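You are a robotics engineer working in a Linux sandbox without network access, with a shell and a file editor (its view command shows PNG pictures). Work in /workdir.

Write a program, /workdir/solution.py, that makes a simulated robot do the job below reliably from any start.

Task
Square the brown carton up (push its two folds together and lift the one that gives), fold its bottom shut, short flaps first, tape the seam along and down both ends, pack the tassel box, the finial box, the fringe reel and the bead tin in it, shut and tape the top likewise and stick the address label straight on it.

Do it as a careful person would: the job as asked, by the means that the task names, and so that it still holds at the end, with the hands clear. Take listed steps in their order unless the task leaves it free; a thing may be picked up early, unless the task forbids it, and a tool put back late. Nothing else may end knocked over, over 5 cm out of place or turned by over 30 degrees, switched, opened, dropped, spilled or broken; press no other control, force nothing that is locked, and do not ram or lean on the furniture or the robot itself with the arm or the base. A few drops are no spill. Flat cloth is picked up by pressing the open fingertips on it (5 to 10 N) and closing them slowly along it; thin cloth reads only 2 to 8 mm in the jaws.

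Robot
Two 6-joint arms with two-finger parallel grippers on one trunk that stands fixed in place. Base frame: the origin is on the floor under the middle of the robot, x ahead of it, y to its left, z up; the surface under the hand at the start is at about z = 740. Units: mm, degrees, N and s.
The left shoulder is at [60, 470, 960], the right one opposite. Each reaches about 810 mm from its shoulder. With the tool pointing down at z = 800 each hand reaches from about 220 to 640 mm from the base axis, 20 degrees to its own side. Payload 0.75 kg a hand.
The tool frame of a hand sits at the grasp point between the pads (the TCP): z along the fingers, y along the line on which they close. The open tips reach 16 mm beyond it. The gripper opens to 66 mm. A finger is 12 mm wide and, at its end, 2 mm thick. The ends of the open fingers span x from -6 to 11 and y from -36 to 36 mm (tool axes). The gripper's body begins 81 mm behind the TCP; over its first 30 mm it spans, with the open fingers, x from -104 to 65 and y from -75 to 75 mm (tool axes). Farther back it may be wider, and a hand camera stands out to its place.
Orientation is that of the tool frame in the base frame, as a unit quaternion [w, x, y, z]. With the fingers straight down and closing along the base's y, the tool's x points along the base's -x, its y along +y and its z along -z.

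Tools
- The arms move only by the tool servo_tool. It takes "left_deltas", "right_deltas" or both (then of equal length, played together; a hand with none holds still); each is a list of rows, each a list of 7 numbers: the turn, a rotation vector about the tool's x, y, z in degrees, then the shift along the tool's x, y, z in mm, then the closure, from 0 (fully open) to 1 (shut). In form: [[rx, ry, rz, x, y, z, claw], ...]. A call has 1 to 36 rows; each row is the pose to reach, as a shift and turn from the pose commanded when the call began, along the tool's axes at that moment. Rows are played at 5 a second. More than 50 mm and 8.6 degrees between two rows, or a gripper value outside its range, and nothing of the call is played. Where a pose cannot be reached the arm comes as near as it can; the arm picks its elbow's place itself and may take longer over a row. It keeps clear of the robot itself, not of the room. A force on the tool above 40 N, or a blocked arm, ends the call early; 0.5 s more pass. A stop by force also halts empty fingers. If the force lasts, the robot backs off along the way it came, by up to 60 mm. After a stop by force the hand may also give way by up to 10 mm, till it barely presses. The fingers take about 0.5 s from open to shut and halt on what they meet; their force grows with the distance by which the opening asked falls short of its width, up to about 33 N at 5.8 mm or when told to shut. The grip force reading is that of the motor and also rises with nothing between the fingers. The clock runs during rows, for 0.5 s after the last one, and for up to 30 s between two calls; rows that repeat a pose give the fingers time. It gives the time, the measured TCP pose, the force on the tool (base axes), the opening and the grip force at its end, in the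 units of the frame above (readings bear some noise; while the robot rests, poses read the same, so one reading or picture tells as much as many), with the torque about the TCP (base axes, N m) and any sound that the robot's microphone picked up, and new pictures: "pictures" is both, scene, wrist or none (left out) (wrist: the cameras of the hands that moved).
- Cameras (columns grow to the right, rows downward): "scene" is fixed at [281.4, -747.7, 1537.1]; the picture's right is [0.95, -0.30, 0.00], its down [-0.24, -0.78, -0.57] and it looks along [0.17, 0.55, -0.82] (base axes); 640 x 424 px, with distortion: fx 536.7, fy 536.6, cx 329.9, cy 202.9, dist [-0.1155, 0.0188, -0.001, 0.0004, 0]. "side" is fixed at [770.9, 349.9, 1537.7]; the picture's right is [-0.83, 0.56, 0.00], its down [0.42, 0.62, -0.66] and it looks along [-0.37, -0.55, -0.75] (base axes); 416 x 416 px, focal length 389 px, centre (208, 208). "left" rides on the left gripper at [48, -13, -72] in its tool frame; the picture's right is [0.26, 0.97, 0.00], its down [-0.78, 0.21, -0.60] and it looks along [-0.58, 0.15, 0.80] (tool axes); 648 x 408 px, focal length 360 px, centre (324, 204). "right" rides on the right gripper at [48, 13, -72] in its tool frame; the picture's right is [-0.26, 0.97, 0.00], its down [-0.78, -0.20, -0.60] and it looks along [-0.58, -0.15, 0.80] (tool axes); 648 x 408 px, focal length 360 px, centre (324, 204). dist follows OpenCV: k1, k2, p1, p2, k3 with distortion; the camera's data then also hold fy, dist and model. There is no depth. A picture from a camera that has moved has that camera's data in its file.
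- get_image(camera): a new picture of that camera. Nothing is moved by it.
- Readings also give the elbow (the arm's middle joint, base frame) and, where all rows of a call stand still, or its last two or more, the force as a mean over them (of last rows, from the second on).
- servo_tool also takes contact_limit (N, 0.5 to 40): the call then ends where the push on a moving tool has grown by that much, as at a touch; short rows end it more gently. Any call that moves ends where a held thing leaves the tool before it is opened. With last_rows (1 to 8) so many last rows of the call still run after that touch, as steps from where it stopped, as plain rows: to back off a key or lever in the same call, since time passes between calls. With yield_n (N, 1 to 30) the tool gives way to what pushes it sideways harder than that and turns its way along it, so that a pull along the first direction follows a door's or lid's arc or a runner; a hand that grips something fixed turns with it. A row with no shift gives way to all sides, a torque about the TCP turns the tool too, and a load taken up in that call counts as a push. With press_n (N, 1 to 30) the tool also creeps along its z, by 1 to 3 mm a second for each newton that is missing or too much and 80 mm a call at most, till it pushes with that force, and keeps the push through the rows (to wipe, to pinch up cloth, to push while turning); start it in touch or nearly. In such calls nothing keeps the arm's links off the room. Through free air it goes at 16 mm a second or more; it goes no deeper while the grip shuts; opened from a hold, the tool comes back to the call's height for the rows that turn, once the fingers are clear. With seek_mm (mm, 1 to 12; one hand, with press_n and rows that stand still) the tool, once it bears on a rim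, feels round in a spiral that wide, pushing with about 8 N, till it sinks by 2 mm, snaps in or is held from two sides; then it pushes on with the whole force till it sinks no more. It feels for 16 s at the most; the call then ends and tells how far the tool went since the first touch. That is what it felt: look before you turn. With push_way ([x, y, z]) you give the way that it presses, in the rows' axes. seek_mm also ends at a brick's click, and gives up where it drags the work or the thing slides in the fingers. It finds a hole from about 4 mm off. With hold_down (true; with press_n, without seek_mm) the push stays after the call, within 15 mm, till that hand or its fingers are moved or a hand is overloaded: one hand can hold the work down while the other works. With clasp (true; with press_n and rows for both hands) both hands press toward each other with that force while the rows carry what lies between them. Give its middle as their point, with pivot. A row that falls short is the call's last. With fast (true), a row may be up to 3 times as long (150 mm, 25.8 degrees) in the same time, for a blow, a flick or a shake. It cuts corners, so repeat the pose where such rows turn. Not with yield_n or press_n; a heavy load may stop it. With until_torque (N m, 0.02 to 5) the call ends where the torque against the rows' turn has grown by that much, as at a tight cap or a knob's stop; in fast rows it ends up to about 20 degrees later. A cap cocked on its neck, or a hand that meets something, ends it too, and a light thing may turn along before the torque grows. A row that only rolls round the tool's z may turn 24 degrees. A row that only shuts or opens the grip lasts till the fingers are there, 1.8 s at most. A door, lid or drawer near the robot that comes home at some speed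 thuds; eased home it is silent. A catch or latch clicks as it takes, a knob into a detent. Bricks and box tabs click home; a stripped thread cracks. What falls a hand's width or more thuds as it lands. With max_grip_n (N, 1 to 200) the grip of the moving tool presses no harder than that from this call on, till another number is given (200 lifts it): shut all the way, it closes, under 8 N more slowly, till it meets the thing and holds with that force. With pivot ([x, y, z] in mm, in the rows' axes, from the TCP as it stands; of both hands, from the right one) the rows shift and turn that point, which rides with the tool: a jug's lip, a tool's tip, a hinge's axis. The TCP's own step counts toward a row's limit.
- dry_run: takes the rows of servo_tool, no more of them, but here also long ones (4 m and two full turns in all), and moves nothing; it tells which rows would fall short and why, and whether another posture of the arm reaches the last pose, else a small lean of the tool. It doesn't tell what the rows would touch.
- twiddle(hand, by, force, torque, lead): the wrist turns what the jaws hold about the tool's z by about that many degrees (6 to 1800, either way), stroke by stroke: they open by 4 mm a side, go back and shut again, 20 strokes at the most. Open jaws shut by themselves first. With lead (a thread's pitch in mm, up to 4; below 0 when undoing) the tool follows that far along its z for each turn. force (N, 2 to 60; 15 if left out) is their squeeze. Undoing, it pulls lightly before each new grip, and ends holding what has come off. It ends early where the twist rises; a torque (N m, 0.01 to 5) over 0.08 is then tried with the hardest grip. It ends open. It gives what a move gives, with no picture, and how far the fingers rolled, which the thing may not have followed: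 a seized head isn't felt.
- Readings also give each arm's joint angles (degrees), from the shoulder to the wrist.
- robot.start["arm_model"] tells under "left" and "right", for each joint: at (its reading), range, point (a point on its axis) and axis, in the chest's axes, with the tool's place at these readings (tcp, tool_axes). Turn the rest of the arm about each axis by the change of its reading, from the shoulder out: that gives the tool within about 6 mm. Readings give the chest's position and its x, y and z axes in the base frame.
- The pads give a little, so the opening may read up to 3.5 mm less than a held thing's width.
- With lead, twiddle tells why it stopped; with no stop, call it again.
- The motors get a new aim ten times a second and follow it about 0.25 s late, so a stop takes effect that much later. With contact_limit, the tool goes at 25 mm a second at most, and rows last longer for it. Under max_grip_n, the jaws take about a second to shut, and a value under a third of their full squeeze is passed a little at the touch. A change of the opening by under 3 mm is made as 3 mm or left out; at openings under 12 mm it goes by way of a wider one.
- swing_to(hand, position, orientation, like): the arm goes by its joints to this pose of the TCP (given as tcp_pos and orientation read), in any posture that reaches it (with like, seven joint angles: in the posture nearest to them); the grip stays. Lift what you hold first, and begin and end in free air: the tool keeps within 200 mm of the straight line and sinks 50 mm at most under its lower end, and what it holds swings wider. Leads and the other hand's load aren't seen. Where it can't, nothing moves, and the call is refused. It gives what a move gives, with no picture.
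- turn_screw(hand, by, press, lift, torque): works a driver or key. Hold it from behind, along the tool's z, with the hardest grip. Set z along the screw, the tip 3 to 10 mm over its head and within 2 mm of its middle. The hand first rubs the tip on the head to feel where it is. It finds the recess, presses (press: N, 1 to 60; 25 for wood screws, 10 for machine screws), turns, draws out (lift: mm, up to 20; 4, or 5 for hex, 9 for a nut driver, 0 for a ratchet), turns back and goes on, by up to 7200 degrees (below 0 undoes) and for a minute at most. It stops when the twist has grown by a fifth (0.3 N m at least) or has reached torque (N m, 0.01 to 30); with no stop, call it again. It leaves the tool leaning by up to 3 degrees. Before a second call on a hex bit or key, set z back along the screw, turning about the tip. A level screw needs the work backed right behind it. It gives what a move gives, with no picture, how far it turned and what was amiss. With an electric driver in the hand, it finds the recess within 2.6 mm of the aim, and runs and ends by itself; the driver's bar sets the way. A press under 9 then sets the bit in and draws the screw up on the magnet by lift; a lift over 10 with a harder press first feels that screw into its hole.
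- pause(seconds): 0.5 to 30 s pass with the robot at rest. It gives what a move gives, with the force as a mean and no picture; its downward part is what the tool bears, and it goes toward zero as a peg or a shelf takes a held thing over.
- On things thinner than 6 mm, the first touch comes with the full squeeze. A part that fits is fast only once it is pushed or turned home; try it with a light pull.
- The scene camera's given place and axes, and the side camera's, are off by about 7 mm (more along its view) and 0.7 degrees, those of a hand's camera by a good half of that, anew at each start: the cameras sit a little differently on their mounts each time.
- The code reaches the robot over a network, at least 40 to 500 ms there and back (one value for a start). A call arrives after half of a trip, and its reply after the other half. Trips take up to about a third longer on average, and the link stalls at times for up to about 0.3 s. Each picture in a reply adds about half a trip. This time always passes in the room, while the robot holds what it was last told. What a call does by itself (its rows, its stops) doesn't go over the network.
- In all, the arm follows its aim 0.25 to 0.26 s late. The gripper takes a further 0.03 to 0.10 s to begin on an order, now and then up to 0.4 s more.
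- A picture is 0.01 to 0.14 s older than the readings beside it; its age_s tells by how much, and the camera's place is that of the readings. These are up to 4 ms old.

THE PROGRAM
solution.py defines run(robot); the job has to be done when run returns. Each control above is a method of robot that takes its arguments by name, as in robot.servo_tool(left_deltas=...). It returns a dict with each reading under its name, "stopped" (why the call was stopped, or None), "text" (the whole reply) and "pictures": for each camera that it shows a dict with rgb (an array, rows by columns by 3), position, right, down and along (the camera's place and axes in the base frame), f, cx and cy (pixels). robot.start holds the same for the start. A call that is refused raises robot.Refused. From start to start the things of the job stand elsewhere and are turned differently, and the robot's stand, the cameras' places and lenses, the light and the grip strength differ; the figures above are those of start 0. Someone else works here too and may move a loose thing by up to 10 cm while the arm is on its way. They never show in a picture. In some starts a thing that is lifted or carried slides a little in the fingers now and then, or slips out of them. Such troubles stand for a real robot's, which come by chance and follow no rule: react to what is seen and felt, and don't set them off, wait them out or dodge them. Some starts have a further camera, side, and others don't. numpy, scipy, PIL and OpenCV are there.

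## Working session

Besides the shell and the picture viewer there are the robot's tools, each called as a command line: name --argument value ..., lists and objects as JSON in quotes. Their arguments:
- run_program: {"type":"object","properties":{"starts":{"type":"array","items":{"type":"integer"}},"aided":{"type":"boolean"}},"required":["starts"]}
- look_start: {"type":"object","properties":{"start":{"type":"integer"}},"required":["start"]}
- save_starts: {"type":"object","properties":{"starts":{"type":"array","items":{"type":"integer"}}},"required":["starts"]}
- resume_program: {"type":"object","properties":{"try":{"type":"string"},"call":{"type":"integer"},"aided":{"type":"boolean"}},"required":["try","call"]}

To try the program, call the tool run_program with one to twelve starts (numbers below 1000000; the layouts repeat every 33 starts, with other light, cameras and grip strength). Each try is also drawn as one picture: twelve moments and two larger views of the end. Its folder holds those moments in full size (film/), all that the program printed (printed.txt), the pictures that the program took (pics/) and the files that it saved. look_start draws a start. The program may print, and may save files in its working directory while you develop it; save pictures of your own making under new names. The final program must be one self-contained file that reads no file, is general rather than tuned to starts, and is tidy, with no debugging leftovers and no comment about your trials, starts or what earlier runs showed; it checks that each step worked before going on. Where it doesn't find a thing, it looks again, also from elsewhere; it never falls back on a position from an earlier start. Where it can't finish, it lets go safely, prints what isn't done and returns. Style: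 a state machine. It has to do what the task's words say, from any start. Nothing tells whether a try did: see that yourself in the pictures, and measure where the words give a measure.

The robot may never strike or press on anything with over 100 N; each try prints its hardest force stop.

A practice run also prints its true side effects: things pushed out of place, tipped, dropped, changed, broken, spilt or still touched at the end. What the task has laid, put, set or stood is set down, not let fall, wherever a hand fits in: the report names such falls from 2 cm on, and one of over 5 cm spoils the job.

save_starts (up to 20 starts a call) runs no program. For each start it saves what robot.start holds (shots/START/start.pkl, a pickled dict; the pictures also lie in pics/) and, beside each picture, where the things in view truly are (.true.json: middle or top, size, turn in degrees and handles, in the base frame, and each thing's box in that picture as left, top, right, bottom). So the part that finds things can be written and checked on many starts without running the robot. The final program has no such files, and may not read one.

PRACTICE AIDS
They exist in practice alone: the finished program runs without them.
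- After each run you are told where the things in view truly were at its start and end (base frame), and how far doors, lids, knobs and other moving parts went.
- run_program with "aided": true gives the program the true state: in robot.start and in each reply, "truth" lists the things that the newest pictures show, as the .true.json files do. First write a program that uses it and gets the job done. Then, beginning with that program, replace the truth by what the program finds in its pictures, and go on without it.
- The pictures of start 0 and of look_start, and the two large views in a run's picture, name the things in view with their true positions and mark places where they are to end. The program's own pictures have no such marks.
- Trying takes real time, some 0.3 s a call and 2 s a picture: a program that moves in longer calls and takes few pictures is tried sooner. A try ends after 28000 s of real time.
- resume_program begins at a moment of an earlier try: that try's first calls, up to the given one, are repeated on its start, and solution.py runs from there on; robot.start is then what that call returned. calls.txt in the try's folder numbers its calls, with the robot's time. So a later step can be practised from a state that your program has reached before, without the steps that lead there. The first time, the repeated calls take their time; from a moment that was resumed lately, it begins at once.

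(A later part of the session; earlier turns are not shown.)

```bash
cd /workdir && ls && wc -l src/* dev/*.py && cat mk.sh
```

```text
__pycache__
dev
dry.py
lib
mk.sh
mont.py
pics
runs
sh.sh
shots
solution.py
src
start0
truth.py
v
zoom.py
  140 src/10_geometry.py
  352 src/20_arms.py
  281 src/30_seeing.py
   73 src/35_things.py
   61 src/38_survey.py
  143 src/40_carton.py
   92 src/50_tape.py
   99 src/60_goods.py
   54 src/70_label.py
   94 dev/col.py
   61 dev/dev.py
   18 dev/e1.py
   20 dev/e2.py
   10 dev/e3.py
   54 dev/g.py
   38 dev/off.py
   22 dev/s1.py
 1612 total
#!/bin/bash
# mk.sh file... : solution.py = core sources + dev helpers + the experiment file(s)
cd /workdir; for f in src/[1-8]*.py dev/dev.py "$@"; do cat $f; echo; echo; done > solution.py; python3 -m py_compile solution.py
```

```bash
cd /workdir && cat src/10_geometry.py src/20_arms.py
```

```text
import re
from itertools import product

import cv2
import numpy as np
from numpy.lib.stride_tricks import sliding_window_view
from scipy.ndimage import map_coordinates
from scipy.optimize import least_squares
from scipy.spatial.transform import Rotation

# ---------------------------------------------------------------- geometry

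TABLE = 740.0
HANDS = ("left", "right")
UP = np.array([0.0, 0.0, 1.0])


def vec(*values):
    return np.array(values, float)


def unit(v):
    return np.asarray(v, float) / np.linalg.norm(v)


def wrap(angle, period=360.0):
    return (angle + period / 2) % period - period / 2


def cos_sin(angle):
    return np.cos(np.radians(angle)), np.sin(np.radians(angle))


def heading(angle):
    return vec(*cos_sin(angle), 0)


def azimuth(v):
    return np.degrees(np.arctan2(v[1], v[0]))


def rot_x(angle):
    c, s = cos_sin(angle)
    return np.array([[1, 0, 0], [0, c, -s], [0, s, c]])


def rot_y(angle):
    c, s = cos_sin(angle)
    return np.array([[c, 0, s], [0, 1, 0], [-s, 0, c]])


def rot_z(angle):
    c, s = cos_sin(angle)
    return np.array([[c, -s, 0], [s, c, 0], [0, 0, 1]])


def turn(rotvec):
    return cv2.Rodrigues(np.radians(np.asarray(rotvec, float)))[0]


def rotvec_of(matrix):
    return np.degrees(Rotation.from_matrix(matrix).as_rotvec())


def from_quaternion(q):
    return Rotation.from_quat([q[1], q[2], q[3], q[0]]).as_matrix()


def to_quaternion(matrix):
    x, y, z, w = Rotation.from_matrix(matrix).as_quat()
    return [float(w), float(x), float(y), float(z)]


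def axes_zy(z, y):
    """Axes with the given z, and y as near to the given one as it can be."""
    z = unit(z)
    y = unit(np.asarray(y, float) - z * np.dot(y, z))
    return np.column_stack([np.cross(y, z), y, z])


def aim(towards, lean, roll=0.0):
    """Tool axes: fingers down, leaning towards an azimuth, then rolled."""
    return rot_z(towards) @ rot_y(180 - lean) @ rot_z(roll)


class Pose:
    """A place and axes; poses chain with @ and map points by being called."""

    def __init__(self, p, R=None):
        self.p = np.array(p, float)
        self.R = np.eye(3) if R is None else R

    def __matmul__(self, other):
        return Pose(self.p + self.R @ other.p, self.R @ other.R)

    def __call__(self, points):
        return np.asarray(points, float) @ self.R.T + self.p

    def inverse(self):
        return Pose(-self.R.T @ self.p, self.R.T)

    def shifted(self, by):
        return Pose(self.p + by, self.R)

    def blend(self, other, t, about=(0, 0, 0)):
        """Part of the way to another pose; the point `about` goes straight."""
        axes = self.R @ turn(t * rotvec_of(self.R.T @ other.R))
        return Pose((1 - t) * self(about) + t * other(about) - axes @ about, axes)

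    def apart(self, other):
        return np.linalg.norm(other.p - self.p), np.linalg.norm(rotvec_of(self.R.T @ other.R))

    @property
    def yaw(self):
        return azimuth(self.R[:, 0])


def block(middle, size):
    return vec(*middle) + np.array(list(product((-0.5, 0.5), repeat=3))) * size


def drum(middle, size):
    return vec(*middle) + np.array([(*cos_sin(a), z) for a in range(0, 360, 15) for z in (-1, 1)]) * size / 2


class Solid:
    """Blocks along a pose's axes, one round each of the parts (sets of points in that pose's frame)."""

    def __init__(self, pose, *parts):
        low, high = np.array([(part.min(0), part.max(0)) for part in parts]).swapaxes(0, 1)
        self.pose, self.middles, self.halves = pose, (high + low) / 2, (high - low) / 2

    def distance(self, points):
        """How far points lie outside; below 0 inside."""
        over = np.abs(((points - self.pose.p) @ self.pose.R)[:, None] - self.middles) - self.halves
        return (np.linalg.norm(np.maximum(over, 0), axis=2) + np.minimum(over.max(2), 0)).min(1)


class Trouble(Exception):
    """A step did not work."""
# ---------------------------------------------------------------- arms

UPPER_ARM = vec(60, 0, 300)
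FOREARM = 300.0
HAND_LENGTH = 199.7
TIP = 16.0
OPENING = 66.0
JOINT_LOW = vec(-175, -104, 11.3, -175, -105, -175)
JOINT_HIGH = vec(175, 70, 178, 175, 126, 175)
STRAIGHT = 10.0  # degrees of wrist bend, under which its two rolls cannot be told apart
GIVE = vec(0.3, 0.162, 0.165, 0.9, 0.62, 2.6)  # degrees that a joint yields to one N m
DRAG = vec(0.22, 0.55, 0.40, 0.11, 0.07, 0.27)  # degrees that it trails by its friction
HAND_BALLS = np.array([(0, 0, -180, 42), (0, 0, -140, 42), (-45, 0, -108, 36), (-78, 0, -108, 36), (44, 0, -84, 34),
                       *((0, y, -96, 26) for y in (-58, -20, 20, 58))])  # x, y, z, radius
FINGER_BALLS = np.array([(0, 1, 10, 7), (0, 4, -10, 10), (0, 7, -35, 15), (0, 10, -62, 19)])
MARGIN = 30.0  # kept from everything on the way through free air


class Way:
    """A waypoint of one hand; what is left out stays, except the push, which ends."""

    def __init__(self, pose=None, gap=None, push=(0, 0, 0)):
        self.pose, self.gap, self.push = pose, gap, vec(*push)


def tip_at(point, axes):
    """The TCP pose that has the fingertips at a point."""
    return Pose(vec(*point) - TIP * axes[:, 2], axes)


class Arm:
    """One arm: its kinematics, the errors of its readings and what it was last told."""

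    def __init__(self, name):
        self.name = name
        self.side = 1 if name == "right" else -1
        self.shoulder = vec(60, -470 * self.side, 960)
        self.errors = np.zeros(15)  # joint zeros, base shift, camera shift, camera turn
        self.read = self.sent = self.goal = None
        self.gap = self.gap_goal = OPENING
        self.force = np.zeros(3)
        self.push = np.zeros(3)
        self.trail = np.zeros(6)
        self.load = (0.0, np.zeros(3))  # weight in N and its place in the tool's axes
        self.point = vec(0, 0, TIP)  # where the hand, or what it holds, pushes
        self.carried = np.zeros((0, 4))  # balls round what it holds

    def chain(self, q):
        """Joint axes, points on them and the TCP pose of the ideal arm."""
        s = self.side
        base = rot_z(s * q[0])
        elbow = self.shoulder + base @ rot_y(q[1]) @ UPPER_ARM
        fore = base @ rot_y(q[1] + q[2])
        wrist = elbow + FOREARM * fore[:, 2]
        rolled = fore @ rot_z(s * q[3])
        tool = rolled @ rot_y(q[4]) @ rot_z(s * q[5])
        axes = np.array([s * UP, base[:, 1], base[:, 1], s * fore[:, 2], rolled[:, 1], s * tool[:, 2]])
        points = np.array([self.shoulder, self.shoulder, elbow, wrist, wrist, wrist])
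        return axes, points, Pose(wrist + HAND_LENGTH * tool[:, 2], tool)

    def forward(self, q):
        return self.chain(q)[2]

    def inverse(self, pose, near=None):
        """Joint angles of the ideal arm; beyond its reach, those of the stretched arm."""
        s = self.side
        w = pose.p - HAND_LENGTH * pose.R[:, 2] - self.shoulder
        upper = np.linalg.norm(UPPER_ARM)
        kink = np.degrees(np.arctan2(UPPER_ARM[0], UPPER_ARM[2]))
        c = (w @ w - upper ** 2 - FOREARM ** 2) / (2 * upper * FOREARM)
        bend = np.arccos(np.clip(c, -1, 1))
        lift = np.arctan2(np.hypot(w[0], w[1]), w[2])
        lift -= np.arctan2(FOREARM * np.sin(bend), upper + FOREARM * np.cos(bend))
        yaw, q2, q3 = azimuth(w), np.degrees(lift) - kink, np.degrees(bend) + kink
        m = (rot_z(yaw) @ rot_y(q2 + q3)).T @ pose.R
        q4, q6 = azimuth(m[:, 2]), azimuth((-m[2, 0], m[2, 1]))
        q5 = np.degrees(np.arccos(np.clip(m[2, 2], -1, 1)))
        both = [vec(s * yaw, q2, q3, s * q4, q5, s * q6),
                vec(s * yaw, q2, q3, s * wrap(q4 + 180), -q5, s * wrap(q6 + 180))]
        if near is None:
            return min(both, key=lambda q: abs(q[3]))
        for q in both:
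            q[[3, 5]] = near[[3, 5]] + wrap(q[[3, 5]] - near[[3, 5]])
        return min(both, key=lambda q: np.abs(q - near).sum())

    def true_pose(self, q, errors=None):
        errors = self.errors if errors is None else errors
        return self.forward(q + errors[:6]).shifted(errors[6:9])

    def joints_for(self, pose, near=None):
        """The joint readings at which the tool truly has this pose."""
        zeros = self.errors[:6]
        return self.inverse(pose.shifted(-self.errors[6:9]), None if near is None else near + zeros) - zeros

    def room(self, q):
        """Degrees left to the nearest joint limit; not over 0 if the arm is stretched out."""
        return min((q + self.errors[:6] - JOINT_LOW).min(), (q - JOINT_LOW).min(), (JOINT_HIGH - q).min())

    def postures(self, poses):
        """For each way of holding the wrist, the joint angles along a path of poses."""
        plain = self.joints_for(poses[0])
        flipped = plain * vec(1, 1, 1, 1, -1, 1) + vec(0, 0, 0, 180, 0, 180)
        flipped[[3, 5]] = wrap(flipped[[3, 5]])
        tracks = []
        for q in (plain, flipped):
            track = []
            for pose in poses:
                q = self.joints_for(pose, q)
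                track.append(q)
            tracks.append(np.array(track))
        return tracks

    def track_room(self, track):
        """Degrees left to the limits along a track; a wrist that rolls fast counts as a limit."""
        jerk = np.abs(np.diff(track[:, 3], prepend=track[0, 3])).max()
        return min(min(self.room(q) for q in track), 100 - jerk)

    def best_track(self, poses):
        """The roomier posture; of two with room enough, the nearer."""
        return max(self.postures(poses), key=lambda t: min(self.track_room(t), 20) - np.abs(t[0] - self.goal).max() / 100)

    def hover(self, q, height):
        """Joint angles that have the fingertips higher up, with the wrist held as it is."""
        def miss(bends):
            tip = self.true_pose(np.r_[q[0], bends, q[3:]])((0, 0, TIP)) - target
            return [tip[2], tip @ heading(self.side * q[0]) / 2, (bends[1] - q[2]) / 10]

        if height <= 0:
            return q
        target = self.true_pose(q)((0, 0, TIP)) + height * UP
        return np.r_[q[0], least_squares(miss, q[1:3], bounds=((-100, min(25, q[2] - 1)), (90, 180))).x, q[3:]]

    def balls(self, q):
        """Middles and radii of balls that cover the forearm, the hand and what it holds."""
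        _, points, tool = self.chain(q + self.errors[:6])
        finger = FINGER_BALLS + vec(0, self.gap_goal / 2, 0, 0)
        hand = np.vstack([HAND_BALLS, finger, finger * vec(1, -1, 1, 1), self.carried])
        middles = np.vstack([np.linspace(points[2], points[3], 7), tool(hand[:, :3])]) + self.errors[6:9]
        return middles, np.r_[np.full(7, 38), hand[:, 3]]

    @property
    def pose(self):
        return self.true_pose(self.read)

    @property
    def aimed(self):
        return self.true_pose(self.goal)

    def command_for(self, q, trail, push):
        """The pose to ask for, so that the soft joints come to q and press with the push."""
        axes, points, tool = self.chain(q)
        shoulder, elbow, wrist = points[1:4]
        loads = [(1, -7.85 * UP, shoulder + 0.65 * (elbow - shoulder)),
                 (2, -3.14 * UP, elbow + 0.35 * (wrist - elbow)),
                 (3, -3.92 * UP, elbow + 0.85 * (wrist - elbow)),
                 (4, -1.08 * UP, wrist + 45 * tool.R[:, 2]),
                 (5, -5.40 * UP, wrist + tool.R @ vec(-12, 0, 105)),
                 (5, -self.load[0] * UP, tool(self.load[1])),
                 (5, -push, tool(self.point))]
        torque = np.zeros(6)
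        for last, force, place in loads:
            torque[:last + 1] += np.sum(np.cross(place - points, force) * axes, axis=1)[:last + 1] / 1000
        return self.forward(q - GIVE * torque + DRAG * trail)


class Robot:
    """Moves the hands along true poses in the base frame."""

    def __init__(self, link):
        self.link = link
        self.arms = {name: Arm(name) for name in HANDS}
        self.left, self.right = self.arms["left"], self.arms["right"]
        self.heard = []
        self.things = {"table": Solid(Pose(TABLE * UP), block((500, 0, -100), (4000, 4000, 200))),
                       "platform": Solid(Pose(TABLE * UP), block((0, 0, 43), (430, 1400, 100))),
                       "leaflet": Solid(Pose((610, -230, TABLE), rot_y(28)), block((100, 0, 150), (200, 500, 300)))}
        self.note(link.start)
        for arm in self.arms.values():
            arm.goal = arm.read

    def note(self, reply):
        for name, arm in self.arms.items():
            if name + "_tcp_pos" in reply:
                pose = Pose(reply[name + "_tcp_pos"], from_quaternion(reply[name + "_orientation"]))
                joints = np.delete(vec(*reply[name + "_joint angles"]), 2)
                arm.read, arm.read_pose = joints, pose
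                arm.gap, arm.force = reply[name + "_finger_gap"], vec(*reply[name + "_ft_force"])
        self.heard += re.findall(r"\w+", " ".join(re.findall(r"heard: (.*)", reply["text"])))
        return reply

    def swing(self, arm, q):
        """Goes by the joints through free air; also settles what the commanded pose is."""
        pose = arm.command_for(q, np.zeros(6), np.zeros(3))
        try:
            reply = self.link.swing_to(hand=arm.name, position=pose.p.tolist(), orientation=to_quaternion(pose.R),
                                       like=np.insert(q, 2, 0).tolist())
        except self.link.Refused as why:
            raise Trouble(f"the {arm.name} arm cannot swing: {why}")
        self.note(reply)
        arm.sent, arm.goal, arm.trail, arm.push = pose, q, np.zeros(6), np.zeros(3)
        if reply["stopped"]:
            arm.sent, arm.goal = arm.read_pose, arm.read
            raise Trouble(reply["stopped"])

    def plan(self, legs, speed, spin):
        """Rows of (joints, gap, push) for each hand that the legs name."""
        arms = [arm for arm in self.arms.values() if any(arm.name in leg for leg in legs)]
        now = {arm.name: (arm.goal, arm.gap_goal, arm.push) for arm in arms}
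        rows = []
        for leg in legs:
            count, ends = leg.get("rows", 1), {}
            for arm in arms:
                q, gap, push = now[arm.name]
                way = leg.get(arm.name, Way(push=push))
                start = arm.true_pose(q)
                target = start if way.pose is None else way.pose
                by_joints = not isinstance(target, Pose)
                if by_joints:
                    track = [arm.true_pose(q + t * (target - q)) for t in np.linspace(0, 1, 9)]
                    shift, angle = 8 * np.max([a.apart(b) for a, b in zip(track, track[1:])], axis=0)
                else:
                    shift, angle = start.apart(target)
                count = max(count, 5 * shift / leg.get("speed", speed), 5 * angle / leg.get("spin", spin))
                ends[arm.name] = (start, target, by_joints, gap if way.gap is None else way.gap, way.push)
            count = int(np.ceil(count - 1e-6))
            begin = dict(now)
            for t in np.arange(1, count + 1) / count:
                for arm in arms:
                    start, target, by_joints, gap, push = ends[arm.name]
                    q0, gap0, push0 = begin[arm.name]
                    if by_joints:
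                        q = q0 + t * (target - q0)
                    else:
                        q = arm.joints_for(start.blend(target, t, arm.point), now[arm.name][0])
                    if (q < JOINT_LOW - 4).any() or (q > JOINT_HIGH + 2).any():
                        raise Trouble(f"the {arm.name} arm cannot reach {np.round(arm.true_pose(q).p)}")
                    now[arm.name] = (q, gap0 + t * (gap - gap0), push0 + t * (push - push0))
                rows.append(dict(now))
        return arms, rows

    def commands(self, arms, rows):
        """The poses and gaps to ask for, in steps that one row of the servo can take."""
        steps, before = [], {arm.name: (arm.sent, arm.gap_goal) for arm in arms}
        for row in rows:
            after = {}
            for arm in arms:
                q, gap, push = row[arm.name]
                arm.trail = np.clip(arm.trail + (q - arm.goal) / (0.5 * DRAG), -1, 1)
                arm.goal, arm.gap_goal, arm.push = q, gap, push
                after[arm.name] = (arm.command_for(q, arm.trail, push), gap)
            shift, angle = np.max([before[name][0].apart(after[name][0]) for name in after], axis=0)
            count = int(max(shift / 48, angle / 8.3)) + 1
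            steps += [{name: (before[name][0].blend(pose, (i + 1) / count), gap) for name, (pose, gap) in after.items()}
                      for i in range(count)]
            before = after
        return steps

    def move(self, *legs, speed=200.0, spin=37.0, may_stop=False, **options):
        """Plays legs of the form {hand: Way}; a Way holds a pose or joint angles."""
        arms, rows = self.plan(legs, speed, spin)
        steps = self.commands(arms, rows)
        for first in range(0, len(steps), 36):
            deltas = {}
            for arm in arms:
                origin = arm.sent.inverse()
                deltas[arm.name + "_deltas"] = lines = []
                for arm.sent, gap in (step[arm.name] for step in steps[first:first + 36]):
                    delta = origin @ arm.sent
                    lines.append([*rotvec_of(delta.R).tolist(), *delta.p.tolist(),
                                  float(np.clip(1 - gap / OPENING, 0, 1))])
            reply = self.note(self.link.servo_tool(**deltas, **options))
            if reply["stopped"]:
                for arm in arms:
                    arm.sent, arm.goal, arm.push = arm.read_pose, arm.read, np.zeros(3)
                    arm.gap_goal = OPENING * (1 - deltas[arm.name + "_deltas"][-1][-1])
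                if not may_stop:
                    raise Trouble(reply["stopped"])
                break
        return reply

    def clearance(self, arm, q, other_q=None, leave_out=()):
        """The least gap from an arm to the things in the room and to the other arm, if its joints are given."""
        middles, radii = arm.balls(q)
        gaps = [solid.distance(middles) for name, solid in self.things.items() if name not in leave_out]
        if other_q is not None:
            theirs, their_radii = (self.right if arm is self.left else self.left).balls(other_q)
            gaps.append((np.linalg.norm(middles[:, None] - theirs, axis=2) - their_radii).min(1))
        return (np.min(gaps, axis=0) - radii).min()

    def shortfall(self, routes):
        """By how much routes that are played together come too near to anything, except about their ends."""
        tracks = {name: np.vstack([np.linspace(a, b, 8 + 24 * (i == 2)) for i, (a, b) in enumerate(zip(route, route[1:]))])
                  for name, route in routes.items()}
        worst = 0.0
        for name, track in tracks.items():
            arm, other = self.arms[name], HANDS[name == "left"]
            others = tracks.get(other, [self.arms[other].goal] * len(track))
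            gaps = vec(*(self.clearance(arm, q, other_q) for q, other_q in zip(track, others)))
            places = np.array([arm.forward(q).p for q in track])
            needed = [np.interp(np.linalg.norm(places - places[end], axis=1), (130, 230), (min(gaps[end] - 5, MARGIN), MARGIN))
                      for end in (0, -1)]
            worst = max(worst, (np.minimum(*needed) - gaps).max())
        return worst

    def route(self, arm, end):
        """Joint angles on a way up, across and down that is no higher than need be."""
        routes = []
        for level in (TABLE, 830, 900, 980, 1060, 1140, 1220):
            rise, fall = (level - arm.true_pose(q)((0, 0, TIP))[2] for q in (arm.goal, end))
            route = [arm.goal, arm.hover(arm.goal, rise / 2), arm.hover(arm.goal, rise),
                     arm.hover(end, fall), arm.hover(end, fall / 2), end]
            routes.append((self.shortfall({arm.name: route}), route))
            if routes[-1][0] == 0:
                break
        return min(routes, key=lambda pair: pair[0])[1]

    def travel(self, **paths):
        """Takes each hand through free air to the start of its path, in a posture that suits the whole path."""
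        ways = {name: [way if isinstance(way, Way) else Way(way) for way in path] for name, path in paths.items()}
        self.reach({name: Way(self.arms[name].best_track([way.pose for way in path])[0], path[0].gap)
                    for name, path in ways.items()})

    def reach(self, leg):
        """Goes to joint angles; the servo cannot pass a straight wrist, so that bit is swung."""
        routes = {name: self.route(self.arms[name], way.pose) for name, way in leg.items()}
        if len(routes) > 1 and self.shortfall(routes) > 5:
            for name in sorted(routes, key=lambda name: self.shortfall({name: routes[name]})):
                self.reach({name: leg[name]})
            return
        if self.shortfall(routes) > MARGIN - 5:
            raise Trouble(f"no free way for the {' and '.join(routes)} hand")
        legs = [{name: Way(route[i], leg[name].gap if i > 2 else None) for name, route in routes.items()
                 if i == 5 or (route[i] != route[i - 1]).any()} for i in range(1, 6)]
        before, beyond = {}, {}
        for name, (_, _, start, end, _, _) in routes.items():
            if start[4] * end[4] < 0 or min(abs(start[4]), abs(end[4])) < STRAIGHT - 1:
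                span = end[4] - start[4] or 1e-3
                first, last = np.clip(sorted((bend - start[4]) / span for bend in (-STRAIGHT, STRAIGHT)), 0, 1)
                beyond[name] = start + last * (end - start)
                before[name] = Way(start + first * (end - start), leg[name].gap)
        if beyond:
            self.move(*filter(None, legs[:2]), {**legs[2], **before})
            for name, q in beyond.items():
                self.swing(self.arms[name], q)
            legs = legs[2:]
        self.move(*filter(None, legs))

    def go(self, arm, *ways, **options):
        return self.move(*({arm.name: way if isinstance(way, Way) else Way(way)} for way in ways), **options)

    def set_gap(self, arm, gap, rows=3, **options):
        return self.move({arm.name: Way(gap=gap, push=arm.push)}, {"rows": rows}, **options)
```

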